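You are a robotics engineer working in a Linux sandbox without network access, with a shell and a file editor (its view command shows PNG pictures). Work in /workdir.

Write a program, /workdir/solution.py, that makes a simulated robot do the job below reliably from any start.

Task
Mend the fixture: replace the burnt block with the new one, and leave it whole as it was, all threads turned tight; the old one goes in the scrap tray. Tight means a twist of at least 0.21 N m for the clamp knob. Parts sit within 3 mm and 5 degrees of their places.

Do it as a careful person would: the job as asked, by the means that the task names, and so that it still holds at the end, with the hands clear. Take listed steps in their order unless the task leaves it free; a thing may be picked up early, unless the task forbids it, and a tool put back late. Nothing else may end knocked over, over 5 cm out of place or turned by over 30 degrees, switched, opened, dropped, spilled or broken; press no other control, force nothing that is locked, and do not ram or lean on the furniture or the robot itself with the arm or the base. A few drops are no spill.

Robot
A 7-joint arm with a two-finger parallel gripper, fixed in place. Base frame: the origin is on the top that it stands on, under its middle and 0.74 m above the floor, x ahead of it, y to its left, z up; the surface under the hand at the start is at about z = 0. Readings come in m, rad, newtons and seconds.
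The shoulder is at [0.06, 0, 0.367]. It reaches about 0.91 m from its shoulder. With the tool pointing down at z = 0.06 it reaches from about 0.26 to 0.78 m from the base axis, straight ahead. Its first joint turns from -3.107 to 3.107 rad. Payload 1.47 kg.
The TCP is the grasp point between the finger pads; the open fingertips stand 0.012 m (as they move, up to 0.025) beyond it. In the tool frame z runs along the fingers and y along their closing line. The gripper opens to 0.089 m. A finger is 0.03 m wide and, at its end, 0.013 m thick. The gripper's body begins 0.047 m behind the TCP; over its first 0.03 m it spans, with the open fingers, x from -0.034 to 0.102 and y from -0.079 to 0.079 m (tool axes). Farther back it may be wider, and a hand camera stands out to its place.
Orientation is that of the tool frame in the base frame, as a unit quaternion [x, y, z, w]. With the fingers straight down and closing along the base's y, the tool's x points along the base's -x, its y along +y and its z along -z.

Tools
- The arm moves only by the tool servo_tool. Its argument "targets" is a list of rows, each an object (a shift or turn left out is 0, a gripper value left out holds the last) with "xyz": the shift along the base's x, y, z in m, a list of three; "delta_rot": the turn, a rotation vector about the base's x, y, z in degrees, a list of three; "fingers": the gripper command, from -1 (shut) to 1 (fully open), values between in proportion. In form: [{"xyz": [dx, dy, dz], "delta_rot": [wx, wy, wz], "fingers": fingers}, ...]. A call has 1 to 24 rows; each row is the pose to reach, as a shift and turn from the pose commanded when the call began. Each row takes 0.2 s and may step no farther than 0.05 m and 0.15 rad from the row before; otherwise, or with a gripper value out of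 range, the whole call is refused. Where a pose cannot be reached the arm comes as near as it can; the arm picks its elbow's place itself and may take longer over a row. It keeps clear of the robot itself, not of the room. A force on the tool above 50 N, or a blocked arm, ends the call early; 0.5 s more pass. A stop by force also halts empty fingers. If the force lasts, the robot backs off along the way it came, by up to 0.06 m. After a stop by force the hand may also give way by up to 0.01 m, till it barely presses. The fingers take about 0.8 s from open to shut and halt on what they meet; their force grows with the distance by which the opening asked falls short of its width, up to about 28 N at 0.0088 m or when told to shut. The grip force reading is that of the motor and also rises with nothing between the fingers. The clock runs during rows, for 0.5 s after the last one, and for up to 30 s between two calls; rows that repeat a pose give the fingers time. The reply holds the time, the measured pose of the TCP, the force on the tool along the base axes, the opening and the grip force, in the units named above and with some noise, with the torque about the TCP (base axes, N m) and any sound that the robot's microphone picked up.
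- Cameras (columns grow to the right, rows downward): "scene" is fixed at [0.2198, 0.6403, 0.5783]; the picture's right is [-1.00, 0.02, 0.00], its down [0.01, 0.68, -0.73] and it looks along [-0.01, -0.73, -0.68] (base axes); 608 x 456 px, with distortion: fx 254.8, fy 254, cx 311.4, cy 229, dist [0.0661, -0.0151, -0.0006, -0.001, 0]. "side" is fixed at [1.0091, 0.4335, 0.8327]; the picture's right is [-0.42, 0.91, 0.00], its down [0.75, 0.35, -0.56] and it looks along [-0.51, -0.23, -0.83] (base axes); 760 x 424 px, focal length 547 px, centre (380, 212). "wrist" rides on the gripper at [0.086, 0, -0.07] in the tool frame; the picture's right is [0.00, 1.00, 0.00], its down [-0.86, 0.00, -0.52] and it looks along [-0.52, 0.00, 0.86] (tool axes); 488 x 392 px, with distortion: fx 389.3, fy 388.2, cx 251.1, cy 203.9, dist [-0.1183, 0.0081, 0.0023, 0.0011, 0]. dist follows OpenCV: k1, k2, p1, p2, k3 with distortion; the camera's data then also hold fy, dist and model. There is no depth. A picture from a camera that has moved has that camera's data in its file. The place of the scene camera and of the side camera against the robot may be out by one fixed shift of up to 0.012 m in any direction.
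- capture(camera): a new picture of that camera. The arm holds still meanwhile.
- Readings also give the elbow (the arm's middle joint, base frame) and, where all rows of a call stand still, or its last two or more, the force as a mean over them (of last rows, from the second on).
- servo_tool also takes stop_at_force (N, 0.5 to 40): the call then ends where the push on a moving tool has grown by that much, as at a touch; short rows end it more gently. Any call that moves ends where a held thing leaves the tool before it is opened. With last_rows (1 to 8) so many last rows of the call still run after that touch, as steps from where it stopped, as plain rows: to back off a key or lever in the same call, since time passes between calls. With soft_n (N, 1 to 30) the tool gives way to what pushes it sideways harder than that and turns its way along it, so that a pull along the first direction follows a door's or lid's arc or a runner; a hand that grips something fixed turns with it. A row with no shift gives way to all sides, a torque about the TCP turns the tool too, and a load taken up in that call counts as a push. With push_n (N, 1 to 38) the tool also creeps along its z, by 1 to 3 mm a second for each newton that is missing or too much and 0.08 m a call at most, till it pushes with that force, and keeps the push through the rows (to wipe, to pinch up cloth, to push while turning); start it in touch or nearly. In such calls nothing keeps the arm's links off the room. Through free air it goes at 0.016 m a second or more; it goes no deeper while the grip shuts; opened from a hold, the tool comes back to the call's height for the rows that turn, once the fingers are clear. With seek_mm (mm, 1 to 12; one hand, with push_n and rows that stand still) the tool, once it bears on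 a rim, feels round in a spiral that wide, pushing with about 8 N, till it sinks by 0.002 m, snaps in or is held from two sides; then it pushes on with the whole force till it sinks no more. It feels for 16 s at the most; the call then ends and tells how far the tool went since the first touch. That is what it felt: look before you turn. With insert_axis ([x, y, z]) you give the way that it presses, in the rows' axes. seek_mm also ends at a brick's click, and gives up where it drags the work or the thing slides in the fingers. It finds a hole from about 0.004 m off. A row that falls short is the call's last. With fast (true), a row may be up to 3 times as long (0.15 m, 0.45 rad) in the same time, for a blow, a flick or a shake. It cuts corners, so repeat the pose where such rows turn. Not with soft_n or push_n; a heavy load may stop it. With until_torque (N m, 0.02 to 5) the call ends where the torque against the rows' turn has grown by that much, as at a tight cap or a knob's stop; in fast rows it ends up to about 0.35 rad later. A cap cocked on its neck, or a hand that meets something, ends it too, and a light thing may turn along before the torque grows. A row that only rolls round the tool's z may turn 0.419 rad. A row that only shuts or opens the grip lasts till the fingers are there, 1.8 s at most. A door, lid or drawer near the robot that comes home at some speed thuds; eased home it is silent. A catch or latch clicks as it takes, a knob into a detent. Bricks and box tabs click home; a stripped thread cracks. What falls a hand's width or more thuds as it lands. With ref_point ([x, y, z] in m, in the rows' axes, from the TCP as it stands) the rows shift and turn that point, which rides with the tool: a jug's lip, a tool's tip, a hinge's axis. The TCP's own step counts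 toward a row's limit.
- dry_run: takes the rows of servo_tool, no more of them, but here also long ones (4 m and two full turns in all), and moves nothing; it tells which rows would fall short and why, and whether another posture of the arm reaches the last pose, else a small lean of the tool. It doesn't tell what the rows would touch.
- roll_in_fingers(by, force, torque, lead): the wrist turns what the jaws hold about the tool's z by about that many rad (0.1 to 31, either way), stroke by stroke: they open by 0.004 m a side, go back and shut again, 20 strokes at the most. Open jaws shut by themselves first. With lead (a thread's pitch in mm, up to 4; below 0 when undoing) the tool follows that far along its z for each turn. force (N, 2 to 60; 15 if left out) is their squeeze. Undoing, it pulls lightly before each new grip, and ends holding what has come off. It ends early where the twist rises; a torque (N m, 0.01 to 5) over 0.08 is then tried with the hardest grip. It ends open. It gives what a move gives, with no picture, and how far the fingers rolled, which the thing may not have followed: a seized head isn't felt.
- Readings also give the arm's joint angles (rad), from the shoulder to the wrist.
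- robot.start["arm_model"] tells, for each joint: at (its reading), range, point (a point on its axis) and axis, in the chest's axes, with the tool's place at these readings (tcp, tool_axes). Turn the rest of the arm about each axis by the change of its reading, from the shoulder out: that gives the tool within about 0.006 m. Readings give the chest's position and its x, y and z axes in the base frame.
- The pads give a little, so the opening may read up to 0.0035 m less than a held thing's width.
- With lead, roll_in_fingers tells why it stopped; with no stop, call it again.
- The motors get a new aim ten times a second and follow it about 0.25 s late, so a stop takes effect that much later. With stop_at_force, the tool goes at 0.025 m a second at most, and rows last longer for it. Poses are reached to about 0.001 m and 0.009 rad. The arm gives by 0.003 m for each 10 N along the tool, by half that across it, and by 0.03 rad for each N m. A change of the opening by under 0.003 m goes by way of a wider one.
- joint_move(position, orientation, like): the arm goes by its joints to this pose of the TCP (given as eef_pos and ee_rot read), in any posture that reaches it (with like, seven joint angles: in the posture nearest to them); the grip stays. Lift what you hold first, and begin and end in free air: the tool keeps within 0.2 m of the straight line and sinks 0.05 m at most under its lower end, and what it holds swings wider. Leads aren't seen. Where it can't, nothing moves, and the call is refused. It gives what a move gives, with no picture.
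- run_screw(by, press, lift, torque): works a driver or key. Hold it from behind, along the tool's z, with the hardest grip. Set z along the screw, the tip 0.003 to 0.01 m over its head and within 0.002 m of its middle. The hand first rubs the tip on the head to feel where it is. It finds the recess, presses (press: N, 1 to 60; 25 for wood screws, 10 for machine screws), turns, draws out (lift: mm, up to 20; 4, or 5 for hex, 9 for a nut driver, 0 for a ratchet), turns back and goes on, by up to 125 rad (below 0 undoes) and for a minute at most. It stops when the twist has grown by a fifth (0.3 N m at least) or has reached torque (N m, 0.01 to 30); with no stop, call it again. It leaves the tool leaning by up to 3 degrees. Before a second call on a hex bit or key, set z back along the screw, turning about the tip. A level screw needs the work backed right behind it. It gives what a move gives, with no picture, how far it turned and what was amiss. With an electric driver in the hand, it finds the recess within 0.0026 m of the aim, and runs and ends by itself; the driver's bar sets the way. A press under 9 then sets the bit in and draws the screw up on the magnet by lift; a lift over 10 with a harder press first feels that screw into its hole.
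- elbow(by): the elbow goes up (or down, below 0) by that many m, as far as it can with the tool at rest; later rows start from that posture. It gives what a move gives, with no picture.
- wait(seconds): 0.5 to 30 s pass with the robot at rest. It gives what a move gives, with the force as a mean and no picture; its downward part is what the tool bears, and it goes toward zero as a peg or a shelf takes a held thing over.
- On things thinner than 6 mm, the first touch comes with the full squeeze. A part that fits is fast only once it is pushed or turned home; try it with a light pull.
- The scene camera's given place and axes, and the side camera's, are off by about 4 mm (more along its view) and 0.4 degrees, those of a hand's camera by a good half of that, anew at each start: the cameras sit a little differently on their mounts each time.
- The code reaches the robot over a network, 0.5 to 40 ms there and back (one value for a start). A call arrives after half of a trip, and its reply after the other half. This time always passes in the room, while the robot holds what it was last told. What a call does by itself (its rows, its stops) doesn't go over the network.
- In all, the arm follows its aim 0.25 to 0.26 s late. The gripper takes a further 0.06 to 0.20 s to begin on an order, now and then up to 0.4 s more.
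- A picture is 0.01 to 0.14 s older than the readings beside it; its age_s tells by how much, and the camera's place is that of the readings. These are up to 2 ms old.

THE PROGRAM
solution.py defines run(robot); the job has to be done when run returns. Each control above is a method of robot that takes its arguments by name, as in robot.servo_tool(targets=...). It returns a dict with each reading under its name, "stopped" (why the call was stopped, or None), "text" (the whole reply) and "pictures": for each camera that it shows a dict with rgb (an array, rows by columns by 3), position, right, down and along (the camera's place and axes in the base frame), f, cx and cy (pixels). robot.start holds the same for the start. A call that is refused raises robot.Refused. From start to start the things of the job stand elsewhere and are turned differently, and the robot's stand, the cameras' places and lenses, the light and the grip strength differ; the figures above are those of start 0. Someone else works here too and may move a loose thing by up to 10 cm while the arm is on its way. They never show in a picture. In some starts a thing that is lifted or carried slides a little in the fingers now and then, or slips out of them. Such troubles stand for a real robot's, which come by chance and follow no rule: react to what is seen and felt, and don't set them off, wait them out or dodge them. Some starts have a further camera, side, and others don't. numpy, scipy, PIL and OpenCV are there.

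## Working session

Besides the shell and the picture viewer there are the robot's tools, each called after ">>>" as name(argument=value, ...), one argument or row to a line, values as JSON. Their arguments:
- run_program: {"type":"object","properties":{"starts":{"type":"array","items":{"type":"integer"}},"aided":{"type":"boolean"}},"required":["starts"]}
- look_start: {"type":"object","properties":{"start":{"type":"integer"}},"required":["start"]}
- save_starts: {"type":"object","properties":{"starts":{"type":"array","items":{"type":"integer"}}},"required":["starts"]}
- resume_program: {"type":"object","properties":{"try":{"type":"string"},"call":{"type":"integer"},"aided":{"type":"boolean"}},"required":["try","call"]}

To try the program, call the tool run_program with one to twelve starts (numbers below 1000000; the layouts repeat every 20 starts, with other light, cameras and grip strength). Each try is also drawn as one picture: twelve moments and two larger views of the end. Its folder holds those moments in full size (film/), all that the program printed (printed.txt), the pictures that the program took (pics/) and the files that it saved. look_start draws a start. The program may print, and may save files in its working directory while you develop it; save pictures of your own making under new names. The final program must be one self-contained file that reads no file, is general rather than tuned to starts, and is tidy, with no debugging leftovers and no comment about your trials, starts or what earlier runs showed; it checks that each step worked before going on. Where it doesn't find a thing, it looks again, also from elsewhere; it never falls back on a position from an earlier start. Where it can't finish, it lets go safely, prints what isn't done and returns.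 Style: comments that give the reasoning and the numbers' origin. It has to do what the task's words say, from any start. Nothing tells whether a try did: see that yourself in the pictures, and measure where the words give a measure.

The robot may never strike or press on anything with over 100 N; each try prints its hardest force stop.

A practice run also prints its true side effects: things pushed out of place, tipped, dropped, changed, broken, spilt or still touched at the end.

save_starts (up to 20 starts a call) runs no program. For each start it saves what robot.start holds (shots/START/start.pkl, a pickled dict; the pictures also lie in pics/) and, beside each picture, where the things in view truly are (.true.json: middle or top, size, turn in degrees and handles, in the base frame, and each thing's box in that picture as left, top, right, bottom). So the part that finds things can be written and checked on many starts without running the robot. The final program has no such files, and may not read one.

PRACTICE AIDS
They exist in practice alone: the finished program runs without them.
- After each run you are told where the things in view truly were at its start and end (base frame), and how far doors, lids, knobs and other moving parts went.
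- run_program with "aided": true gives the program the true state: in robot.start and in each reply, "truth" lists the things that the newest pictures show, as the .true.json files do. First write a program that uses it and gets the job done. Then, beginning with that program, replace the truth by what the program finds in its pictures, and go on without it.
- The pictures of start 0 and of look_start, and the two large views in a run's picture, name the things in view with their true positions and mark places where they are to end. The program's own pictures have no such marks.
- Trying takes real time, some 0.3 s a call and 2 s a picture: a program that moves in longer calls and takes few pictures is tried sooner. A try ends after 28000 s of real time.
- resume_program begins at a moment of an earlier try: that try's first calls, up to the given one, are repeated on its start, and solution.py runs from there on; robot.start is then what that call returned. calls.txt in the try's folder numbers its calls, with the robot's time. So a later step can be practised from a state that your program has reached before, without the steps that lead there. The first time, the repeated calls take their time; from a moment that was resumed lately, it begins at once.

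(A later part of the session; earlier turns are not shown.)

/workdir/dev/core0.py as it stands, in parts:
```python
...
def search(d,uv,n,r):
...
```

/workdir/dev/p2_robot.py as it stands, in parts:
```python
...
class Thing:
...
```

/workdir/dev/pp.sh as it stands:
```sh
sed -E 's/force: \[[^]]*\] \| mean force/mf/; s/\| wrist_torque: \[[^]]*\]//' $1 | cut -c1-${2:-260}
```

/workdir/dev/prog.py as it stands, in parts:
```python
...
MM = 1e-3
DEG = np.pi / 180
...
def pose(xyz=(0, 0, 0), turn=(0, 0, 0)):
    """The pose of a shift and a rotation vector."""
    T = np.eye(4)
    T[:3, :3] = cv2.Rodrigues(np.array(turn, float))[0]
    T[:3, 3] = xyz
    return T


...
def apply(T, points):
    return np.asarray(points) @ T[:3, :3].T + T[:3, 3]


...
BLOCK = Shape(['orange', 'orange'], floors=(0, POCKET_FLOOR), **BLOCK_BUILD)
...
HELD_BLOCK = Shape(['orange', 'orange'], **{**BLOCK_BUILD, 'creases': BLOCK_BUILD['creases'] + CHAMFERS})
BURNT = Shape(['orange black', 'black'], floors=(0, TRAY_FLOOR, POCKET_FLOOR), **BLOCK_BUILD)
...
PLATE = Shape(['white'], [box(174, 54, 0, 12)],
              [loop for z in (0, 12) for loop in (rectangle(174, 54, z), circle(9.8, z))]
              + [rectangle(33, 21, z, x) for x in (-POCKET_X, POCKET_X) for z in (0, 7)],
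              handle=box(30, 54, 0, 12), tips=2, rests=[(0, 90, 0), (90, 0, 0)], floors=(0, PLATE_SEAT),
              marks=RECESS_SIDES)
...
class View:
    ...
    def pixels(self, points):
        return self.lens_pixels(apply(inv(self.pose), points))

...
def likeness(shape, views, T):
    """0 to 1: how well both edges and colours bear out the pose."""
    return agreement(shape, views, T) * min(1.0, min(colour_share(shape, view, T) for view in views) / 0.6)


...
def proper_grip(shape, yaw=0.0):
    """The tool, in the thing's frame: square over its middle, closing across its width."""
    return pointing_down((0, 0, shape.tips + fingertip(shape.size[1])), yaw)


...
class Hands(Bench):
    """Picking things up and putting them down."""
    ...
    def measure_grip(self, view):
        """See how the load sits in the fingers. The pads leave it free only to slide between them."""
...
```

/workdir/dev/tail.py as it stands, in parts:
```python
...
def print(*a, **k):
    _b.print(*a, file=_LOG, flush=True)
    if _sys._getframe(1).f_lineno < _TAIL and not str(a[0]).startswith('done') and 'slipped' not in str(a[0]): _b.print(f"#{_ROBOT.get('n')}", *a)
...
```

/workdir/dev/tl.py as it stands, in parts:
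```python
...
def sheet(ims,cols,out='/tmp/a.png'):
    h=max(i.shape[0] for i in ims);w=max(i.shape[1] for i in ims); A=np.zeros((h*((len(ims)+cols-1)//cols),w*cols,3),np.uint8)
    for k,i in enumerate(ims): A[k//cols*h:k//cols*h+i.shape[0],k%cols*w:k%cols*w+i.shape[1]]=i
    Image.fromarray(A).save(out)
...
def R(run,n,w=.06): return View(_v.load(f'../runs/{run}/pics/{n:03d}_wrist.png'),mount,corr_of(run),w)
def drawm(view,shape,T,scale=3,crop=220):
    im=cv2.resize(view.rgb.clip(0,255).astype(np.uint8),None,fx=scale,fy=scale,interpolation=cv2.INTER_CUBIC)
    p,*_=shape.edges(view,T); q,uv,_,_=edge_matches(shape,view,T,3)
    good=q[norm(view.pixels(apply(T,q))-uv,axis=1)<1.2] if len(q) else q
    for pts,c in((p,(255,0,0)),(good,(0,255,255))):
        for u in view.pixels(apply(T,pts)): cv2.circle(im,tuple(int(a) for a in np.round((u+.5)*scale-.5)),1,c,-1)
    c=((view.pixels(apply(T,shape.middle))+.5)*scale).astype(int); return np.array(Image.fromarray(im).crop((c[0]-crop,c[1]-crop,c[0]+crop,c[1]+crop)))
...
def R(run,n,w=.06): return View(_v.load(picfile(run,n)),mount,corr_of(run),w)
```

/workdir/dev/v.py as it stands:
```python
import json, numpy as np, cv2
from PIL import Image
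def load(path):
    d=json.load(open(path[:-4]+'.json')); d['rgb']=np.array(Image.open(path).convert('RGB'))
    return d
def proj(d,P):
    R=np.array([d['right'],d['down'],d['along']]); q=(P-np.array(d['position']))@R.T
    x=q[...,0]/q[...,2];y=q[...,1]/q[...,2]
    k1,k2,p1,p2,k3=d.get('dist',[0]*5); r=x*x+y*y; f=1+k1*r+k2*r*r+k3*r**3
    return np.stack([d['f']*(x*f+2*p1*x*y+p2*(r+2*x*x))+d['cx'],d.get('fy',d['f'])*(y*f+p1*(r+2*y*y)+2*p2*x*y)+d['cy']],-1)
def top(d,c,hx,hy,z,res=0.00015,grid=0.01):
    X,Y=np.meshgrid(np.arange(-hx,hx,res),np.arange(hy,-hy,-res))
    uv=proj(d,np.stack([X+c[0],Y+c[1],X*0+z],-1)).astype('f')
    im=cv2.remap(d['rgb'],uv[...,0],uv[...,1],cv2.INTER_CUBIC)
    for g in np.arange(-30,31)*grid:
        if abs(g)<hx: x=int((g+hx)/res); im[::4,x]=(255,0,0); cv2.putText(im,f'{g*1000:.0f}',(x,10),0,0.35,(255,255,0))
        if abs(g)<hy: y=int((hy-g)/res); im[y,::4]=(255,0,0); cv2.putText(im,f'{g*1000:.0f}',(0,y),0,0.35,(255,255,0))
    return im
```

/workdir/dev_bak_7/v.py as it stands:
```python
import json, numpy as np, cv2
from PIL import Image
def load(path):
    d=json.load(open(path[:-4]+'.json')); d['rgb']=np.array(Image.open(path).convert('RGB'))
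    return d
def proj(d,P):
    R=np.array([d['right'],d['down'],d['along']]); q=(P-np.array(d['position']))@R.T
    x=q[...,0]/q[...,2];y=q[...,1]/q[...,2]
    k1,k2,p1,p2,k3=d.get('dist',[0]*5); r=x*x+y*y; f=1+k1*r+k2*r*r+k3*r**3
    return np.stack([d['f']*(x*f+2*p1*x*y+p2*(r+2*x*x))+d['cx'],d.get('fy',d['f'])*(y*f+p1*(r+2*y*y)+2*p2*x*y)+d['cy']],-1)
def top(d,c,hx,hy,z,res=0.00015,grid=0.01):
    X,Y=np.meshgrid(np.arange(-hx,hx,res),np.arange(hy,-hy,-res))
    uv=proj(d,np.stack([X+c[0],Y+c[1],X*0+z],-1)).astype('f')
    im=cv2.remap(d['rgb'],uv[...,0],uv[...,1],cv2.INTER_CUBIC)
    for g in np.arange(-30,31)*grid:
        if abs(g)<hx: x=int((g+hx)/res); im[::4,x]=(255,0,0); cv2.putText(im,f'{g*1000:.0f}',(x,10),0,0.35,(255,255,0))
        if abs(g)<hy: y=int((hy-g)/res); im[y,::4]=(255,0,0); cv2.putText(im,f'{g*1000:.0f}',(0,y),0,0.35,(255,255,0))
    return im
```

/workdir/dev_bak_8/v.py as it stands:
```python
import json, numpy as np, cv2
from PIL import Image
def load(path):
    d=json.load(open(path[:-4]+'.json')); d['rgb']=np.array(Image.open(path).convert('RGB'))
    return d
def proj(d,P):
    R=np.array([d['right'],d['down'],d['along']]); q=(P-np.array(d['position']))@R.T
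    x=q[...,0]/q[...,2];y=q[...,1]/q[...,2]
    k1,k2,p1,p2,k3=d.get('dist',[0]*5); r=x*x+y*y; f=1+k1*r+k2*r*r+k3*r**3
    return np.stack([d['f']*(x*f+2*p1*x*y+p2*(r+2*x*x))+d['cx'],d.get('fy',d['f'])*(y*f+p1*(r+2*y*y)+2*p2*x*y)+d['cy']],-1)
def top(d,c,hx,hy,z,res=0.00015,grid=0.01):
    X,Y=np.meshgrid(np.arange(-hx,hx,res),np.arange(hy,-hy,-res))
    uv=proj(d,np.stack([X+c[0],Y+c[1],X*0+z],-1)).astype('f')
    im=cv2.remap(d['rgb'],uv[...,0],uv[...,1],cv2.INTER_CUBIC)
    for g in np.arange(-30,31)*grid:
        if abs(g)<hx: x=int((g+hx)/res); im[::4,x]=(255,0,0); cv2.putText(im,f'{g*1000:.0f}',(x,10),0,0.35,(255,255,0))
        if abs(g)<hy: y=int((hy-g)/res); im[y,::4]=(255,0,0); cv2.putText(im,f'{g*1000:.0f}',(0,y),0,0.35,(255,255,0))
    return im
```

>>> run_program(
  starts=[1078,1071,1100,1101,1102,1103,1104,1105,1106,1107,1108,1109],
  aided=true,
)

```text
start 1078: the program ran to its end; ended at 681 s after 270 calls; force stops 0; side effects: none; picture: runs/062_start1078/film.png
truly, at the start (base frame, m): block middle [0.572, 0.25, 0.026], turned -180.0 degrees; block middle [0.483, 0.143, 0.01], turned -111.0 degrees; guide plate middle [0.52, 0.25, 0.036], turned -180.0 degrees; clamp knob middle [0.52, 0.25, 0.057], turned -180.0 degrees; burnt block middle [0.468, 0.25, 0.026], turned -180.0 degrees; scrap top [0.332, 0.209, 0.004], turned -168.0 degrees; scrap tray middle [0.332, 0.209, 0.014], turned -168.0 degrees
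truly, at the end (base frame, m): block middle [0.572, 0.25, 0.026], turned 180.0 degrees; block middle [0.468, 0.25, 0.026], turned 180.0 degrees; guide plate middle [0.52, 0.249, 0.036], turned 180.0 degrees; clamp knob middle [0.52, 0.25, 0.057], turned 83.0 degrees; burnt block middle [0.332, 0.208, 0.014], turned -168.0 degrees; scrap top [0.332, 0.209, 0.004], turned -168.0 degrees; fixture leaflet middle [0.518, -0.012, 0.133], turned 179.0 degrees; scrap tray middle [0.332, 0.209, 0.014], turned -168.0 degrees; exchange stand middle [0.731, 0.266, 0.005], turned 151.0 degrees
#269 The fixture is mended; the knob took 0.36 N m.
cpu 46 calls 270

start 1071: the program ran to its end; ended at 693 s after 246 calls; force stops 0; side effects: none; picture: runs/062_start1071/film.png
truly, at the start (base frame, m): block middle [0.472, 0.25, 0.026], turned -180.0 degrees; block middle [0.667, 0.131, 0.01], turned 39.0 degrees; guide plate middle [0.42, 0.25, 0.036], turned -180.0 degrees; clamp knob middle [0.42, 0.25, 0.057], turned -180.0 degrees; burnt block middle [0.368, 0.25, 0.026], turned -180.0 degrees; scrap top [0.16, 0.29, 0.004], turned 160.0 degrees; scrap tray middle [0.16, 0.29, 0.014], turned 160.0 degrees; exchange stand middle [0.585, 0.132, 0.005], turned -177.0 degrees
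truly, at the end (base frame, m): block middle [0.472, 0.25, 0.026], turned 180.0 degrees; block middle [0.368, 0.25, 0.026], turned -1.0 degrees; guide plate middle [0.421, 0.25, 0.036], turned 180.0 degrees; clamp knob middle [0.42, 0.25, 0.057], turned 106.0 degrees; burnt block middle [0.162, 0.293, 0.014], turned -109.0 degrees; scrap top [0.16, 0.29, 0.004], turned 160.0 degrees; exchange stand middle [0.585, 0.132, 0.005], turned -177.0 degrees; fixture leaflet middle [0.449, -0.062, 0.133], turned -171.0 degrees; scrap tray middle [0.16, 0.29, 0.014], turned 160.0 degrees
#245 The fixture is mended; the knob took 0.38 N m.
cpu 58 calls 246

start 1100: the program ran to its end; ended at 710 s after 289 calls; force stops 0; side effects: none; picture: runs/062_start1100/film.png
truly, at the start (base frame, m): block middle [0.572, 0.15, 0.026], turned -180.0 degrees; block middle [0.756, 0.249, 0.01], turned -113.0 degrees; guide plate middle [0.52, 0.15, 0.036], turned -180.0 degrees; clamp knob middle [0.52, 0.15, 0.057], turned -180.0 degrees; burnt block middle [0.468, 0.15, 0.026], turned -180.0 degrees; scrap top [0.251, 0.218, 0.004], turned -174.0 degrees; scrap tray middle [0.251, 0.218, 0.014], turned -174.0 degrees; exchange stand middle [0.738, 0.086, 0.005], turned -160.0 degrees; fixture leaflet middle [0.517, -0.14, 0.133], turned 171.0 degrees
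truly, at the end (base frame, m): block middle [0.572, 0.15, 0.026], turned 180.0 degrees; block middle [0.468, 0.15, 0.026], turned 180.0 degrees; guide plate middle [0.52, 0.151, 0.036], turned 180.0 degrees; clamp knob middle [0.52, 0.15, 0.057], turned 94.0 degrees; burnt block middle [0.249, 0.221, 0.014], turned -173.0 degrees; scrap top [0.251, 0.218, 0.004], turned -174.0 degrees; fixture leaflet middle [0.517, -0.14, 0.133], turned 171.0 degrees; exchange stand middle [0.738, 0.086, 0.005], turned -160.0 degrees
#288 The fixture is mended; the knob took 0.36 N m.
cpu 51 calls 289

start 1101: the program ran to its end; ended at 704 s after 261 calls; force stops 0; side effects: none; picture: runs/062_start1101/film.png
truly, at the start (base frame, m): block middle [0.25, 0.428, 0.026], turned 90.0 degrees; block middle [0.278, 0.273, 0.013], turned 7.0 degrees; guide plate middle [0.25, 0.48, 0.036], turned 90.0 degrees; clamp knob middle [0.25, 0.48, 0.057], turned 90.0 degrees; burnt block middle [0.25, 0.532, 0.026], turned 90.0 degrees; scrap top [0.24, 0.752, 0.004], turned 103.0 degrees; exchange stand middle [0.339, 0.253, 0.005], turned 90.0 degrees
truly, at the end (base frame, m): block middle [0.25, 0.428, 0.026], turned 90.0 degrees; block middle [0.25, 0.532, 0.026], turned 90.0 degrees; guide plate middle [0.25, 0.479, 0.036], turned 89.0 degrees; clamp knob middle [0.25, 0.48, 0.057], turned -25.0 degrees; burnt block middle [0.236, 0.753, 0.014], turned 103.0 degrees; scrap top [0.24, 0.752, 0.004], turned 103.0 degrees; fixture leaflet middle [-0.019, 0.557, 0.133], turned 99.0 degrees; exchange stand middle [0.339, 0.253, 0.005], turned 90.0 degrees
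#126 LOST new block z 0.073
#174 the knob is no longer as it was; trying again
#260 The fixture is mended; the knob took 0.38 N m.
cpu 55 calls 261

start 1102: the program ran to its end; ended at 700 s after 279 calls; force stops 0; side effects: none; picture: runs/062_start1102/film.png
truly, at the start (base frame, m): block middle [0.572, 0.25, 0.026], turned -180.0 degrees; block middle [0.537, 0.164, 0.01], turned 9.0 degrees; guide plate middle [0.52, 0.25, 0.036], turned -180.0 degrees; clamp knob middle [0.52, 0.25, 0.057], turned -180.0 degrees; burnt block middle [0.468, 0.25, 0.026], turned -180.0 degrees; scrap top [0.297, 0.347, 0.004], turned -159.0 degrees; fixture leaflet middle [0.598, -0.009, 0.133], turned 172.0 degrees
truly, at the end (base frame, m): block middle [0.572, 0.25, 0.026], turned 180.0 degrees; block middle [0.468, 0.25, 0.026], turned 0.0 degrees; guide plate middle [0.519, 0.249, 0.036], turned 180.0 degrees; clamp knob middle [0.52, 0.25, 0.057], turned 78.0 degrees; burnt block middle [0.295, 0.345, 0.014], turned -159.0 degrees; scrap top [0.297, 0.347, 0.004], turned -159.0 degrees; fixture leaflet middle [0.598, -0.009, 0.133], turned 172.0 degrees; exchange stand middle [0.732, 0.196, 0.005], turned 147.0 degrees; scrap tray middle [0.297, 0.347, 0.014], turned -159.0 degrees
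#136 the new block is no longer as it was; trying again
#278 The fixture is mended; the knob took 0.38 N m.
cpu 46 calls 279

start 1103: the program ran to its end; ended at 714 s after 277 calls; force stops 0; side effects: none; picture: runs/062_start1103/film.png
truly, at the start (base frame, m): block middle [0.2, 0.378, 0.026], turned 90.0 degrees; block middle [0.316, 0.388, 0.01], turned -76.0 degrees; guide plate middle [0.2, 0.43, 0.036], turned 90.0 degrees; clamp knob middle [0.2, 0.43, 0.057], turned 90.0 degrees; burnt block middle [0.2, 0.482, 0.026], turned 90.0 degrees; scrap top [0.21, 0.735, 0.004], turned 89.0 degrees; exchange stand middle [0.146, 0.219, 0.005], turned 81.0 degrees
truly, at the end (base frame, m): block middle [0.2, 0.378, 0.026], turned 90.0 degrees; block middle [0.2, 0.482, 0.026], turned -90.0 degrees; guide plate middle [0.199, 0.429, 0.036], turned 90.0 degrees; clamp knob middle [0.2, 0.43, 0.057], turned 6.0 degrees; burnt block middle [0.209, 0.732, 0.014], turned 89.0 degrees; scrap top [0.21, 0.735, 0.004], turned 89.0 degrees; exchange stand middle [0.146, 0.219, 0.005], turned 81.0 degrees; fixture leaflet middle [-0.144, 0.486, 0.133], turned 93.0 degrees
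#137 LOST new block z 0.035
#276 The fixture is mended; the knob took 0.36 N m.
cpu 58 calls 277

start 1104: the program ran to its end; ended at 732 s after 265 calls; force stops 0; side effects: none; picture: runs/062_start1104/film.png
truly, at the start (base frame, m): block middle [0.25, 0.428, 0.026], turned 90.0 degrees; block middle [0.277, 0.143, 0.01], turned -31.0 degrees; guide plate middle [0.25, 0.48, 0.036], turned 90.0 degrees; clamp knob middle [0.25, 0.48, 0.057], turned 90.0 degrees; burnt block middle [0.25, 0.532, 0.026], turned 90.0 degrees; scrap top [0.245, 0.716, 0.004], turned 82.0 degrees; exchange stand middle [0.176, 0.301, 0.005], turned 110.0 degrees; fixture leaflet middle [-0.05, 0.426, 0.133], turned 108.0 degrees
truly, at the end (base frame, m): block middle [0.25, 0.428, 0.026], turned 89.0 degrees; block middle [0.25, 0.532, 0.026], turned 90.0 degrees; guide plate middle [0.25, 0.48, 0.036], turned 89.0 degrees; clamp knob middle [0.25, 0.48, 0.057], turned 73.0 degrees; burnt block middle [0.239, 0.716, 0.014], turned 81.0 degrees; scrap top [0.245, 0.716, 0.004], turned 82.0 degrees; fixture leaflet middle [-0.05, 0.426, 0.133], turned 108.0 degrees; exchange stand middle [0.176, 0.301, 0.005], turned 110.0 degrees; scrap tray middle [0.245, 0.716, 0.014], turned 82.0 degrees
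#158 the knob is no longer as it was; trying again
#264 The fixture is mended; the knob took 0.38 N m.
cpu 91 calls 265

start 1105: the program ran to its end; ended at 965 s after 376 calls; force stops 0; side effects: none; picture: runs/062_start1105/film.png
truly, at the start (base frame, m): block middle [0.2, -0.522, 0.026], turned 90.0 degrees; block middle [0.215, -0.662, 0.01], turned -8.0 degrees; guide plate middle [0.2, -0.47, 0.036], turned 90.0 degrees; clamp knob middle [0.2, -0.47, 0.057], turned 90.0 degrees; burnt block middle [0.2, -0.418, 0.026], turned 90.0 degrees; scrap top [0.1, -0.209, 0.004], turned 55.0 degrees; scrap tray middle [0.1, -0.209, 0.014], turned 55.0 degrees
truly, at the end (base frame, m): block middle [0.2, -0.522, 0.026], turned 89.0 degrees; block middle [0.2, -0.418, 0.026], turned 90.0 degrees; guide plate middle [0.2, -0.471, 0.036], turned 89.0 degrees; clamp knob middle [0.2, -0.47, 0.057], turned -4.0 degrees; burnt block middle [0.099, -0.208, 0.014], turned 56.0 degrees; scrap top [0.1, -0.209, 0.004], turned 55.0 degrees; fixture leaflet middle [-0.04, -0.586, 0.133], turned 87.0 degrees
#137 the new block did not go in; trying again
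#151 the new block did not go in; trying again
#161 the new block did not go in; trying again
#169 the new block did not go in; trying again
#176 the new block did not go in; trying again
#183 the new block did not go in; trying again
#191 the new block did not go in; trying again
#204 the new block did not go in; trying again
#215 the new block did not go in; trying again
#228 the new block did not go in; trying again
#239 the new block did not go in; trying again
#251 the new block did not go in; trying again
#375 The fixture is mended; the knob took 0.36 N m.
cpu 66 calls 376

start 1106: the program ran to its end; ended at 714 s after 268 calls; force stops 0; side effects: none; picture: runs/062_start1106/film.png
truly, at the start (base frame, m): block middle [0.522, 0.2, 0.026], turned -180.0 degrees; block middle [0.74, -0.007, 0.01], turned -166.0 degrees; guide plate middle [0.47, 0.2, 0.036], turned -180.0 degrees; clamp knob middle [0.47, 0.2, 0.057], turned -180.0 degrees; burnt block middle [0.418, 0.2, 0.026], turned -180.0 degrees; scrap top [0.279, 0.227, 0.004], turned -177.0 degrees; fixture leaflet middle [0.442, -0.022, 0.133], turned 176.0 degrees; scrap tray middle [0.279, 0.227, 0.014], turned -177.0 degrees; exchange stand middle [0.732, 0.228, 0.005], turned 176.0 degrees
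truly, at the end (base frame, m): block middle [0.522, 0.2, 0.026], turned 180.0 degrees; block middle [0.418, 0.2, 0.026], turned 180.0 degrees; guide plate middle [0.47, 0.2, 0.036], turned 179.0 degrees; clamp knob middle [0.47, 0.2, 0.057], turned 107.0 degrees; burnt block middle [0.279, 0.228, 0.014], turned -177.0 degrees; scrap top [0.279, 0.227, 0.004], turned -177.0 degrees; fixture leaflet middle [0.442, -0.022, 0.133], turned 176.0 degrees; scrap tray middle [0.279, 0.227, 0.014], turned -177.0 degrees
#267 The fixture is mended; the knob took 0.39 N m.
cpu 58 calls 268

start 1107: the program ran to its end; ended at 760 s after 281 calls; force stops 0; side effects: none; picture: runs/062_start1107/film.png
truly, at the start (base frame, m): block middle [0.25, -0.572, 0.026], turned 90.0 degrees; block middle [0.2, -0.7, 0.01], turned 27.0 degrees; guide plate middle [0.25, -0.52, 0.036], turned 90.0 degrees; clamp knob middle [0.25, -0.52, 0.057], turned 90.0 degrees; burnt block middle [0.25, -0.468, 0.026], turned 90.0 degrees; scrap top [0.262, -0.324, 0.004], turned 101.0 degrees; fixture leaflet middle [-0.068, -0.465, 0.133], turned 80.0 degrees; scrap tray middle [0.262, -0.324, 0.014], turned 101.0 degrees
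truly, at the end (base frame, m): block middle [0.249, -0.572, 0.026], turned 90.0 degrees; block middle [0.25, -0.468, 0.026], turned -90.0 degrees; guide plate middle [0.249, -0.521, 0.036], turned 89.0 degrees; clamp knob middle [0.25, -0.52, 0.057], turned -27.0 degrees; burnt block middle [0.264, -0.326, 0.014], turned 101.0 degrees; scrap top [0.262, -0.324, 0.004], turned 101.0 degrees; scrap tray middle [0.262, -0.324, 0.014], turned 101.0 degrees; exchange stand middle [0.317, -0.705, 0.005], turned 63.0 degrees; fixture leaflet middle [-0.068, -0.465, 0.133], turned 80.0 degrees
#74 LOST guide plate z 0.068
#280 The fixture is mended; the knob took 0.36 N m.
cpu 72 calls 281

start 1108: the program ran to its end; ended at 721 s after 276 calls; force stops 0; side effects: none; picture: runs/062_start1108/film.png
truly, at the start (base frame, m): block middle [0.428, -0.25, 0.026], turned 0.0 degrees; block middle [0.239, -0.3, 0.014], turned 94.0 degrees; guide plate middle [0.48, -0.25, 0.036], turned 0.0 degrees; clamp knob middle [0.48, -0.25, 0.057], turned 0.0 degrees; burnt block middle [0.532, -0.25, 0.026], turned 0.0 degrees; scrap top [0.708, -0.207, 0.004], turned 16.0 degrees; fixture leaflet middle [0.608, 0.074, 0.133], turned -11.0 degrees
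truly, at the end (base frame, m): block middle [0.428, -0.25, 0.026], turned 0.0 degrees; block middle [0.532, -0.251, 0.026], turned 180.0 degrees; guide plate middle [0.48, -0.25, 0.036], turned -1.0 degrees; clamp knob middle [0.48, -0.25, 0.057], turned -72.0 degrees; burnt block middle [0.705, -0.207, 0.014], turned 16.0 degrees; scrap top [0.708, -0.207, 0.004], turned 16.0 degrees; exchange stand middle [0.29, -0.313, 0.005], turned 8.0 degrees; scrap tray middle [0.708, -0.207, 0.014], turned 16.0 degrees; fixture leaflet middle [0.608, 0.074, 0.133], turned -11.0 degrees
#82 LOST guide plate z 0.061
#275 The fixture is mended; the knob took 0.36 N m.
cpu 68 calls 276

start 1109: the program ran to its end; ended at 694 s after 264 calls; force stops 0; side effects: none; picture: runs/062_start1109/film.png
truly, at the start (base frame, m): block middle [0.2, 0.378, 0.026], turned 90.0 degrees; block middle [0.336, 0.221, 0.01], turned 113.0 degrees; guide plate middle [0.2, 0.43, 0.036], turned 90.0 degrees; clamp knob middle [0.2, 0.43, 0.057], turned 90.0 degrees; burnt block middle [0.2, 0.482, 0.026], turned 90.0 degrees; scrap top [0.232, 0.679, 0.004], turned 120.0 degrees; exchange stand middle [0.069, 0.196, 0.005], turned 66.0 degrees
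truly, at the end (base frame, m): block middle [0.2, 0.378, 0.026], turned 90.0 degrees; block middle [0.201, 0.482, 0.026], turned -90.0 degrees; guide plate middle [0.201, 0.429, 0.036], turned 90.0 degrees; clamp knob middle [0.2, 0.43, 0.057], turned 0.0 degrees; burnt block middle [0.233, 0.677, 0.014], turned 120.0 degrees; scrap top [0.232, 0.679, 0.004], turned 120.0 degrees; fixture leaflet middle [-0.034, 0.546, 0.133], turned 96.0 degrees; scrap tray middle [0.232, 0.679, 0.014], turned 120.0 degrees
#163 LOST guide plate z 0.066
#263 The fixture is mended; the knob took 0.37 N m.
cpu 53 calls 264
```

```bash
cd /workdir; head -c 0 /dev/null; grep -n 'survey' runs/062_start1105/log.txt | cut -c1-200; awk '/done: scrap/{f=1} f' runs/062_start1105/log.txt | grep -v ' at \[\|elbow' | sed 's/| wrist_torque.*width/w/; s/mean force/mf/' | cut -c1-290 | head -42; echo ...; grep 'grip new\|let_go new\|recognise. new' runs/062_start1105/log.txt | cut -c1-150 | tail -14
```

```text
13: survey: frame [200.0, -470.5, -0.0] yaw 89.5 tilt 0.0  ERR [0.0, -0.5, -0.0] dyaw -0.5 truetilt 0 corr [ 0.9 -1.2 -2.3] [-0.14 -0.29  0.59] 
done: scrap the burnt block
      like 0.99 edges 0.99 colour 0.95
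 #111 recognise1 new block 0.99 [214.8, -661.3, -0.0] yaw 171.7 tilt 0.0 ERR [-0.2, 0.7, -0.0] dyaw -0.3 truetilt 0
   #112 t=361.4 servo_tool {} [0.2264, -0.6604, 0.1117] j7 1.39 force: [1.1, 0.4, -0.2] | mf: [-0.03, 0.29, -0.17] w: 0.05 | grasp_force: 0.2
      like 0.86 edges 0.86 colour 0.94
 #114 close_on new block [214.9, -661.7, 0.0] yaw 171.8 tilt 0.0 ERR [-0.1, 0.3, 0.0] dyaw -0.2 truetilt 0 lean [ 0.  0. -0.] twist 1.94 w 0.030
   #120 settled [-0.3 -0.2 -0.3] [-0.3  0.3 -0.1]
   #121 t=371.0 servo_tool {} [0.2141, -0.6615, 0.0307] j7 1.97 force: [0.4, 0.6, 0.5] | mf: [-0.16, 0.32, 0.16] w: 0.0299 | grasp_force: 28.0
      like 0.64 edges 0.64 colour 0.99
 #126 grip new block True [ 0.1  0.2 31.4] pitch -4.5 ERR [0.1, 0.5, 1.6] dyaw 0.1 truetilt 0
   #134 settled [ 0.7 -0.1  0.2] [-0.4 -0.2  0.2]
   #135 t=389.5 servo_tool {'stop_at_force': 5} [0.1999, -0.4213, 0.0503] j7 0.60 force: [-0.6, 0.3, 0.5] w: 0.0299 | grasp_force: 27.8 | stopped in row 3: the force on the tool changed by as much as was asked; the commanded pose now lies on the row's line, as far along as the tool got
   #136 t=404.3 servo_tool {'push_n': 8, 'seek_mm': 3} [0.2004, -0.4193, 0.0493] j7 0.62 force: [-1.8, 0.2, 1.1] | mf: [0.58, -0.04, 7.54] w: 0.0299 | grasp_force: 27.2 | the tool went since the first touch: [0.0002, 0.002, -0.0007] | stopped in row 2: it sank and bears again, or is held f
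the new block did not go in; trying again
      like 0.59 edges 0.59 colour 0.99
 #140 grip new block True [ 0.1  0.2 31.5] pitch -4.6 ERR [-0.6, 0.1, 0.6] dyaw -0.2 truetilt 4
   #148 settled [-0.   0.4 -0.7] [-0.2 -0.1 -0.3]
   #149 t=416.1 servo_tool {'stop_at_force': 5} [0.2001, -0.4197, 0.0499] j7 0.49 force: [-0.8, -0.3, -0.7] w: 0.0299 | grasp_force: 27.9 | stopped in row 2: the force on the tool changed by as much as was asked; the commanded pose now lies on the row's line, as far along as the tool got
   #150 t=433.1 servo_tool {'push_n': 8, 'seek_mm': 3} [0.1988, -0.4206, 0.0501] j7 0.43 force: [7.3, 3.0, 9.5] | mf: [-0.26, -0.82, 7.29] w: 0.0299 | grasp_force: 27.9 | the tool went since the first touch: [-0.0016, -0.0007, 0.0001]
the new block did not go in; trying again
      like 0.59 edges 0.59 colour 0.98
 #153 grip new block True [ 0.2  0.2 31.3] pitch -4.6 ERR [-0.7, 0.7, 1.0] dyaw -0.4 truetilt 4
   #158 settled [-0.3  0.1 -0.7] [0.2 0.2 0.1]
   #159 t=441.9 servo_tool {'stop_at_force': 5} [0.2001, -0.421, 0.0502] j7 0.45 force: [-0.7, 0.7, -0.2] w: 0.0299 | grasp_force: 27.5 | stopped in row 2: the force on the tool changed by as much as was asked; the commanded pose now lies on the row's line, as far along as the tool got
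   #160 t=459.1 servo_tool {'push_n': 8, 'seek_mm': 3} [0.1988, -0.4196, 0.0496] j7 0.39 force: [1.3, -1.6, 6.3] | mf: [-1.08, 0.23, 7.41] w: 0.0299 | grasp_force: 27.8 | the tool went since the first touch: [-0.0012, 0.0015, -0.0001]
the new block did not go in; trying again
      like 0.66 edges 0.66 colour 0.98
 #163 grip new block True [ 0.2  0.2 31.3] pitch -4.9 ERR [-0.3, -0.2, 0.9] dyaw -0.7 truetilt 4
   #166 settled [ 0.  -0.3  0.1] [-0.4  0.1 -0.4]
   #167 t=466.1 servo_tool {'stop_at_force': 5} [0.2004, -0.4213, 0.0522] j7 0.42 force: [-1.1, 0.0, 0.0] w: 0.0299 | grasp_force: 27.7 | stopped in row 2: the force on the tool changed by as much as was asked; the commanded pose now lies on the row's line, as far along as the tool got
   #168 t=483.2 servo_tool {'push_n': 8, 'seek_mm': 3} [0.2005, -0.4198, 0.0494] j7 0.42 force: [-4.3, 3.9, 12.5] | mf: [-0.86, -0.58, 7.22] w: 0.0299 | grasp_force: 28.1 | the tool went since the first touch: [0.0003, 0.0012, -0.0006]
the new block did not go in; trying again
      like 0.62 edges 0.62 colour 0.99
 #171 grip new block True [ 0.3  0.2 31.3] pitch -5.0 ERR [-0.2, -0.3, 0.7] dyaw 0.0 truetilt 5
   #173 settled [-0.  -0.1  0.2] [-0.2  0.3  0.5]
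   #174 t=489.8 servo_tool {'stop_at_force': 5} [0.2005, -0.4201, 0.05] j7 0.40 force: [-1.8, -0.3, 2.0] w: 0.0299 | grasp_force: 27.4 | stopped in row 3: the force on the tool changed by as much as was asked; the commanded pose now lies on the row's line, as far along as the tool got
   #175 t=504.1 servo_tool {'push_n': 8, 'seek_mm': 3} [0.2002, -0.4196, 0.0495] j7 0.38 force: [-1.5, 0.5, -0.1] | mf: [-0.4, -1.47, 7.48] w: 0.0299 | grasp_force: 28.0 | the tool went since the first touch: [-0.0001, 0.0005, -0.0004] | stopped in row 2: it sank and bears again, or is hel
the new block did not go in; trying again
      like 0.60 edges 0.60 colour 0.98
 #178 grip new block True [ 0.3  0.2 31.2] pitch -5.0 ERR [-0.0, 0.1, 1.0] dyaw -0.1 truetilt 4
   #180 settled [0.1 0.3 0.1] [ 0.4 -0.1 -0.2]
   #181 t=510.6 servo_tool {'stop_at_force': 5} [0.2002, -0.421, 0.0499] j7 0.36 force: [-1.5, 0.0, 0.0] w: 0.0299 | grasp_force: 28.1 | stopped in row 3: the force on the tool changed by as much as was asked; the commanded pose now lies on the row's line, as far along as the tool got
...
 #140 grip new block True [ 0.1  0.2 31.5] pitch -4.6 ERR [-0.6, 0.1, 0.6] dyaw -0.2 truetilt 4
 #153 grip new block True [ 0.2  0.2 31.3] pitch -4.6 ERR [-0.7, 0.7, 1.0] dyaw -0.4 truetilt 4
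 #163 grip new block True [ 0.2  0.2 31.3] pitch -4.9 ERR [-0.3, -0.2, 0.9] dyaw -0.7 truetilt 4
 #171 grip new block True [ 0.3  0.2 31.3] pitch -5.0 ERR [-0.2, -0.3, 0.7] dyaw 0.0 truetilt 5
 #178 grip new block True [ 0.3  0.2 31.2] pitch -5.0 ERR [-0.0, 0.1, 1.0] dyaw -0.1 truetilt 4
 #185 grip new block True [ 0.2  0.2 31.3] pitch -5.1 ERR [-0.2, 0.4, 0.8] dyaw -0.5 truetilt 5
 #193 grip new block True [ 0.2  0.3 31.3] pitch -5.1 ERR [-0.4, 0.1, 1.0] dyaw -0.5 truetilt 5
 #206 grip new block True [ 0.3  0.2 31.2] pitch -5.0 ERR [-0.4, 0.8, 1.8] dyaw -0.3 truetilt 4
 #217 grip new block True [ 0.4  0.3 31.2] pitch -5.1 ERR [-0.2, 0.4, 1.4] dyaw -0.4 truetilt 4
 #230 grip new block True [ 0.2  0.3 31.3] pitch -5.0 ERR [-0.4, 0.1, 1.1] dyaw -0.4 truetilt 4
 #241 grip new block True [-1.4  0.2 31. ] pitch 2.5 ERR [0.4, 1.0, 1.4] dyaw -0.7 truetilt 4
 #253 grip new block True [-1.   0.3 32.2] pitch 0.1 ERR [-0.7, 0.9, -0.1] dyaw -0.2 truetilt 3
 #262 let_go new block [199.8, -417.4, 16.8] yaw -90.6 tilt 0.1
 #267 recognise1 new block 1.00 [200.1, -418.2, 16.0] yaw -90.9 tilt 0.0 ERR [0.1, -0.2, 0.0] dyaw 0.1 truetilt 0
```

```bash
cd /workdir; for r in runs/062*; do grep -h -B1 'grip new\|grip guide\|grip burnt' $r/log.txt | grep -v '^--' | paste - - | awk -v r=${r#runs/062_start} '{print r, $2, $7,$9,$11,$12,$13,$14,$15,$16,$17,$18,$19,$20,$21,$22,$23,$24,$25,$26}' | grep ' new ' | head -2; done | cut -c1-150; cd dev; cat > t51.py <<'E'
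import v as _v, tl; tl._v=_v
from tl import *
V=R('062_start1105',126,0.0299)
g0=inv(proper_grip(BLOCK)); ims=[]
for yaw in (0,):
  for x,z,p in((0,30.7,0),(0.1,31.4,-4.5)):
    g=pose((x*MM,0.2*MM,z*MM))@pose(turn=(0,p*DEG,0))@pose(turn=(0,np.pi,0))
    for sgn in (1,-1):
        g=pose((x*MM,0.2*MM,z*MM))@pose(turn=(0,sgn*p*DEG,0))@pose(turn=(0,np.pi,0))
        if abs(np.arctan2(g[0,2],-g[2,2])/DEG-p)<.1: break
    T=V.tool@g; print(likeness(HELD_BLOCK,[V],T)); ims.append(drawm(V,HELD_BLOCK,T,3,300))
im=cv2.resize(V.rgb.clip(0,255).astype(np.uint8),None,fx=3,fy=3,interpolation=cv2.INTER_CUBIC); c=((V.pixels(apply(T,BLOCK.middle))+.5)*3).astype(int)
ims.append(np.array(Image.fromarray(im).crop((c[0]-300,c[1]-300,c[0]+300,c[1]+300))))
sheet(ims,3)
E
OMP_NUM_THREADS=1 python3 t51.py
```

```text
1071 0.62 #120 new True [-1. 0.5 32.7] pitch 0.8 ERR [-0.4, -0.5, -0.8] dyaw 0.2 truetilt 0  
1078 0.65 #129 new True [-1.1 -0. 32. ] pitch 1.5 ERR [-0.2, 0.5, -1.1] dyaw 0.0 truetilt 0 
1100 0.65 #147 new True [-2.9 -0.1 31.7] pitch 17.2 ERR [-0.4, 0.3, -2.8] dyaw 0.8 truetilt 0  
1100 0.68 #169 new True [-1.2 0.4 31.6] pitch 0.9 ERR [-0.0, -0.3, -1.3] dyaw -0.2 truetilt 0  
1101 0.83 #140 new True [-0.9 0.2 32.6] pitch 1.2 ERR [0.5, -0.9, -0.9] dyaw -0.1 truetilt 1  
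1102 0.73 #151 new True [ 0.7 -0.4 31.4] pitch 0.4 ERR [-0.3, 0.9, -0.5] dyaw -0.2 truetilt 0 
1103 1.00 #157 new True [-0.3 0.1 32.3] pitch 0.6 ERR [0.4, -0.0, -1.7] dyaw -0.2 truetilt 1  
1104 0.85 #114 new True [-0.6 -0.2 32.4] pitch 1.1 ERR [0.1, -0.4, -1.1] dyaw 0.2 truetilt 1  
1105 0.64 #126 new True [ 0.1 0.2 31.4] pitch -4.5 ERR [0.1, 0.5, 1.6] dyaw 0.1 truetilt 0 
1105 0.59 #140 new True [ 0.1 0.2 31.5] pitch -4.6 ERR [-0.6, 0.1, 0.6] dyaw -0.2 truetilt 4 
1106 0.74 #127 new True [-17.8 -0.2 29. ] pitch 16.5 ERR [-0.4, 0.4, -2.6] dyaw 0.1 truetilt 0 
1106 0.69 #144 new True [-0.7 0.2 33.6] pitch 1.1 ERR [0.4, -0.2, -1.3] dyaw 0.4 truetilt 0  
1107 0.72 #141 new True [-2.6 -0.4 31.1] pitch 9.2 ERR [-0.3, 1.9, -2.9] dyaw 0.1 truetilt 1  
1107 0.75 #158 new True [-0.5 0.2 32.5] pitch 0.9 ERR [-0.1, 1.0, -0.4] dyaw 0.6 truetilt 0  
1108 0.79 #132 new True [-1.5 -0. 30. ] pitch -8.6 ERR [-2.7, 0.1, -2.0] dyaw -0.9 truetilt 1 
1108 0.78 #159 new True [-0.4 -0.3 32.8] pitch 1.1 ERR [-0.6, 0.3, -1.4] dyaw 0.1 truetilt 0  
1109 0.84 #140 new True [ 0. -0. 32.6] pitch 0.8 ERR [-0.1, -0.1, -1.4] dyaw 0.2 truetilt 0 
0.32286995515695066
0.5671641791044776
```

View /tmp/a.png

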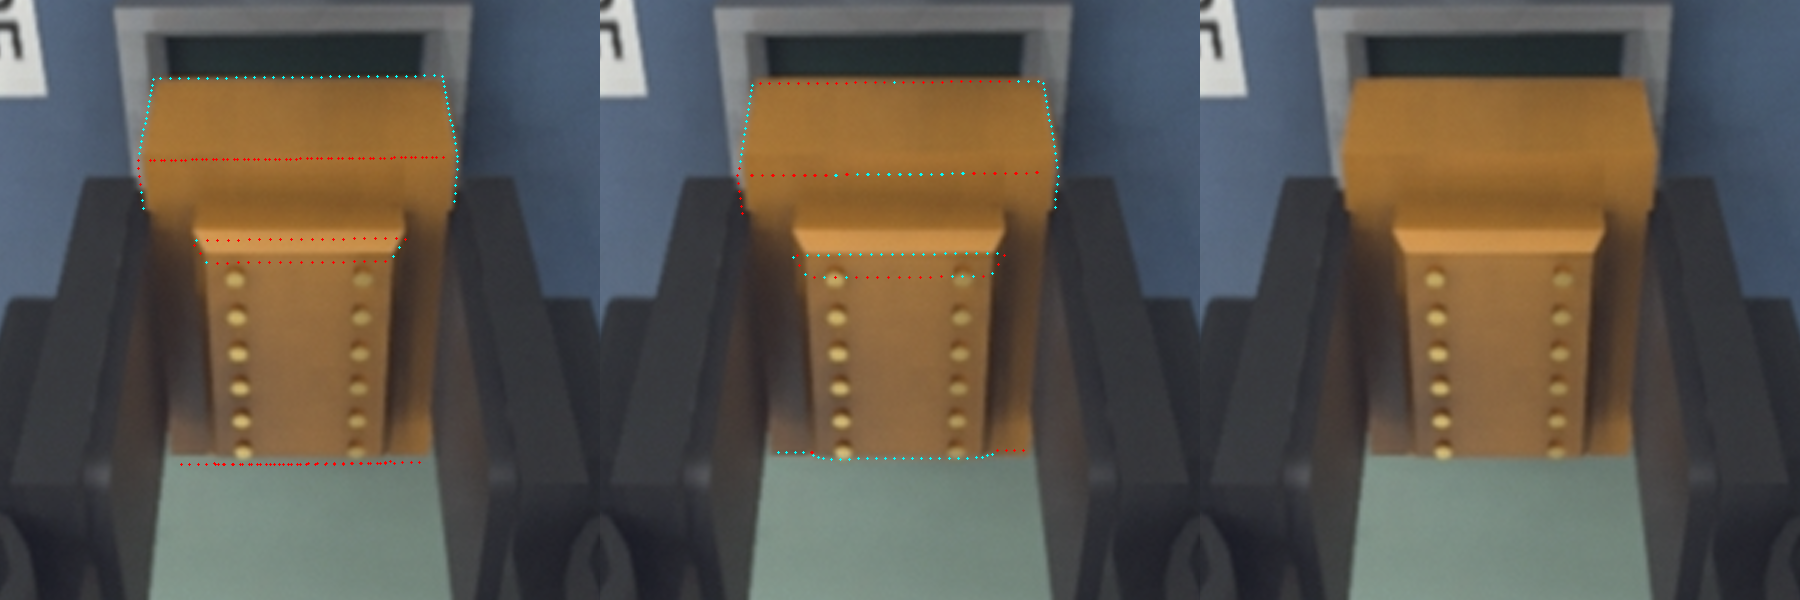

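```bash
cd /workdir/dev; head -30 t42.py | cut -c1-220; echo ------; head -24 t43.py | cut -c1-220
```

```text
from sim import *
s,seed=6,3
job=Sim(s,prepare(s)); rng=job.rng=np.random.default_rng(seed*100003+s)
builtins.print('orig',fmt(job.new.pose),fmt(job.frame),fmt(job.leaflet.pose),fmt(job.tray.pose))
for t in (job.tray,job.leaflet,job.new):
    t.pose=nudged(t.pose,np.r_[rng.uniform(-7,7,2)*MM,0,0,0,rng.uniform(-3,3)*DEG])
job.disturb=lambda *a:None
for o in one(job,'move'): builtins.print(o[0],o[1],o[2][:3])
t=job.new; builtins.print(fmt(t.pose),'radius',radius(t.pose[:3,3]),'others',job.distance_to_others(t,t.pose))
for o in job.things:
    if o is not t: builtins.print(o.name,fmt(o.pose),round(min(so.distance(apply(inv(o.pose),apply(t.pose,t.shape.points))).min() for so in o.shape.walls),3))
G=list(makeshift_grips(t.shape,t.pose))
rows=[]
for T,w,c in G:
    f,r=job.clearance([T,backed_off(T,.03)],w+2*PLAY,True); rows.append((round(w,3),round(f,4),round(r,4),round(stretch(T),3),np.round(lean_and_twist(T)[0]/DEG).tolist(),round(lean_and_twist(T)[1],2)))
for r in sorted(set(map(str,[r for r in rows if r[3]<REACH+.01])))[:40]: builtins.print(r)
builtins.print(len(list(job.pushes(t))))
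------
from sim import *
for s in sorted(LAY):
    run,(F,L,T,N),p=LAY[s]
    if p<0: F=F@level(0,0,np.pi)
    f=lambda X:'(%4.0f %4.0f %4.0f)'%(*((inv(F)@X)[:2,3]*1000),wrapped(heading(X)-heading(F))/DEG)
    builtins.print(s,'F (%4.0f %4.0f %4.0f)'%(*(F[:2,3]*1000),heading(F)/DEG),'leaf',f(L),'tray',f(T),'new',f(N),'| r new %.0f tray %.0f'%(norm(N[:2,3])*1000,norm(T[:2,3])*1000), 'rs %.0f'%(radius(N[:3,3])*1000))
```

```bash
cd /workdir/dev; cat > t52.py <<'E'
import v as _v, tl; tl._v=_v
from tl import *
from multiprocessing import Pool
import sys,types
NAME=sys.argv[1]
def cases():
    out={}
    for f in sorted(glob.glob('../runs/*/log.txt')):
        run=f.split('/')[2]
        if int(run[:3])<30 or run.startswith('061'): continue
        L=open(f).read().split('\n'); fresh=False
        if not any('survey' in l for l in L): continue
        for l in L:
            m=re.search(r'close_on (\w+ ?\w*) \[.*?tilt ([\d.]+).*lean \[(.*?)\]',l)
            if m: fresh=m[1]==NAME and float(m[2])<1 and max(abs(float(a)) for a in m[3].split())<2
            m=re.search(r'#(\d+) grip '+NAME+r' (\w+) \[(.*?)\] pitch (-?[\d.]+)(.*)',l)
            if m and fresh:
                fresh=False; t=re.search(r'truetilt (\d+)',l)
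                out[run[4:]]=(run,int(m[1]),[float(a) for a in m[3].split()],float(m[4]),t and int(t[1]))
    return list(out.values())
SHAPE={'new block':BLOCK,'burnt block':BURNT,'guide plate':PLATE}[NAME]
def one(c):
    run,n,g,p,t=c
    try: V=R(run,n,SHAPE.size[1])
    except Exception as e: return None
    rng=np.random.default_rng(n); res=[]
    for k in range(3):
        me=types.SimpleNamespace(held=Thing('x',SHAPE),arm=types.SimpleNamespace(grip=pose(rng.normal(0,(.7,.2,.7))*MM)@inv(proper_grip(SHAPE))))
        seen=Hands.measure_grip(me,V); G=me.arm.grip
        res.append((*(G[:3,3]*1000),np.arctan2(G[0,2],-G[2,2])/DEG,likeness(HELD_BLOCK if SHAPE is BLOCK else SHAPE,[V],V.tool@G),seen,me.held.shaky))
    return c,np.array(res)
if __name__=='__main__':
    t=time.time(); out=[o for o in Pool(2).map(one,cases()) if o]; print(len(out),'%.0fs'%(time.time()-t))
    for c,r in out:
        if np.abs(r[:,3]-1).max()>2.2 or np.ptp(r[:,2])>1.5 or r[:,6].any(): print(c[0],c[1],'tt',c[4],' | '.join('%.1f %.1f p%.1f L%.2f%s%s'%(a[0],a[2],a[3],a[4],'' if a[5] else ' unseen',' shaky' if a[6] else '') for a in r))
    A=np.vstack([r for c,r in out]); print('median',np.median(A,0).round(2),'mad',np.median(abs(A-np.median(A,0)),0).round(2))
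E
OMP_NUM_THREADS=1 python3 t52.py 'new block'
```

```text
58 105s
037_start1010 138 tt 0 -0.9 33.4 p1.5 L0.89 shaky | -0.7 33.3 p1.5 L0.89 | 0.5 32.1 p0.8 L0.90
037_start1015 122 tt 0 -0.4 33.1 p1.3 L0.85 | -0.7 33.3 p1.5 L0.96 shaky | -1.3 33.8 p1.8 L0.97 shaky
038_start200 147 tt 0 -0.9 32.6 p1.1 L0.70 | -0.9 32.6 p1.1 L0.70 | -2.1 33.7 p1.7 L0.79 shaky
038_start202 137 tt 0 1.8 31.8 p-3.4 L0.60 | 1.9 31.7 p-3.5 L0.60 | 2.0 31.6 p-3.5 L0.59
038_start206 148 tt 0 -0.2 33.2 p1.5 L0.58 | 1.3 31.8 p-3.6 L0.51 | 1.0 32.0 p-3.3 L0.55
038_start219 151 tt 0 -1.6 33.3 p1.8 L0.75 shaky | -0.5 32.3 p1.4 L0.72 | -1.3 33.0 p1.7 L0.82 shaky
039_start211 128 tt 0 1.8 31.0 p-3.4 L0.67 | 0.7 31.9 p1.3 L0.71 | 0.8 31.9 p1.3 L0.71
043_start222 209 tt 0 0.2 31.6 p1.4 L0.95 | -1.1 32.9 p2.2 L0.85 shaky | -1.0 32.8 p2.1 L0.85
044_start231 208 tt 9 -0.9 31.1 p3.9 L0.70 | -0.9 31.1 p3.9 L0.71 | -1.0 31.3 p3.9 L0.70
043_start220 210 tt 0 1.2 31.8 p-3.5 L0.55 | 0.4 32.7 p1.0 L0.57 | 0.4 32.7 p1.0 L0.57
042_start223 203 tt 0 -1.0 33.6 p1.3 L0.92 | -0.9 33.5 p1.2 L0.88 | -1.3 33.9 p1.4 L0.94 shaky
042_start235 163 tt 0 -1.5 35.6 p2.4 L0.89 shaky | -1.7 35.8 p2.5 L0.88 shaky | -1.6 35.7 p2.4 L0.88 shaky
044_start241 208 tt 0 -1.4 34.0 p2.0 L0.82 shaky | 0.1 32.7 p1.3 L0.80 | -0.2 32.9 p1.4 L0.90 shaky
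044_start246 169 tt 0 -0.8 32.7 p1.5 L0.82 shaky | -0.7 32.6 p1.4 L0.82 shaky | -0.2 32.2 p1.1 L0.71
049_start261 141 tt 0 -0.6 33.0 p0.9 L0.83 | -1.0 33.3 p1.1 L0.92 shaky | -0.5 32.8 p0.8 L0.83
049_start274 147 tt 0 -0.4 32.8 p1.0 L0.83 | -0.1 32.6 p0.8 L0.83 | -1.2 33.6 p1.3 L0.77 shaky
050_start281 146 tt 0 -0.5 32.8 p1.5 L0.96 | -0.6 32.9 p1.5 L0.96 | -1.1 33.4 p1.8 L0.90 shaky
050_start283 162 tt 0 0.3 33.8 p1.2 L0.94 | -0.4 34.5 p1.6 L0.94 shaky | 0.3 33.8 p1.2 L0.95
050_start294 142 tt 0 -1.3 34.0 p1.9 L0.77 shaky | 0.8 32.1 p0.9 L0.74 | -0.1 33.0 p1.3 L0.87
057_start1049 164 tt None 0.1 32.1 p1.5 L0.96 shaky | 0.3 31.9 p1.4 L0.86 | -0.4 32.6 p1.8 L0.96
057_start5055 147 tt None -0.6 32.1 p1.7 L0.80 | -0.4 32.0 p1.6 L0.83 | -0.3 31.8 p1.6 L0.83 shaky
058_start5006 125 tt None 0.3 32.6 p1.5 L0.76 shaky | 0.5 32.4 p1.4 L0.66 | 0.3 32.4 p1.4 L0.71 shaky
058_start5013 122 tt None -1.1 34.1 p1.6 L0.76 | 0.6 32.5 p0.7 L0.75 | 0.5 32.6 p0.7 L0.77
058_start5019 174 tt None -1.4 36.6 p0.9 L0.78 shaky | -1.5 36.7 p1.0 L0.78 shaky | -1.4 36.7 p1.0 L0.78 shaky
062_start1105 126 tt 0 -1.4 32.9 p1.0 L0.75 shaky | -0.7 32.3 p0.7 L0.68 | -1.6 33.1 p1.0 L0.76 shaky
062_start1107 158 tt 0 -0.9 32.8 p1.5 L0.83 shaky | -1.7 33.5 p1.9 L0.77 shaky | -0.8 32.7 p1.4 L0.87 shaky
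062_start1109 140 tt 0 -0.2 31.2 p3.1 L0.84 shaky | 0.2 32.1 p0.9 L0.84 | -0.3 32.6 p1.2 L0.93
median [-0.41  0.11 32.35  1.16  0.81  1.    0.  ] mad [0.49 0.15 0.54 0.3  0.08 0.   0.  ]
```

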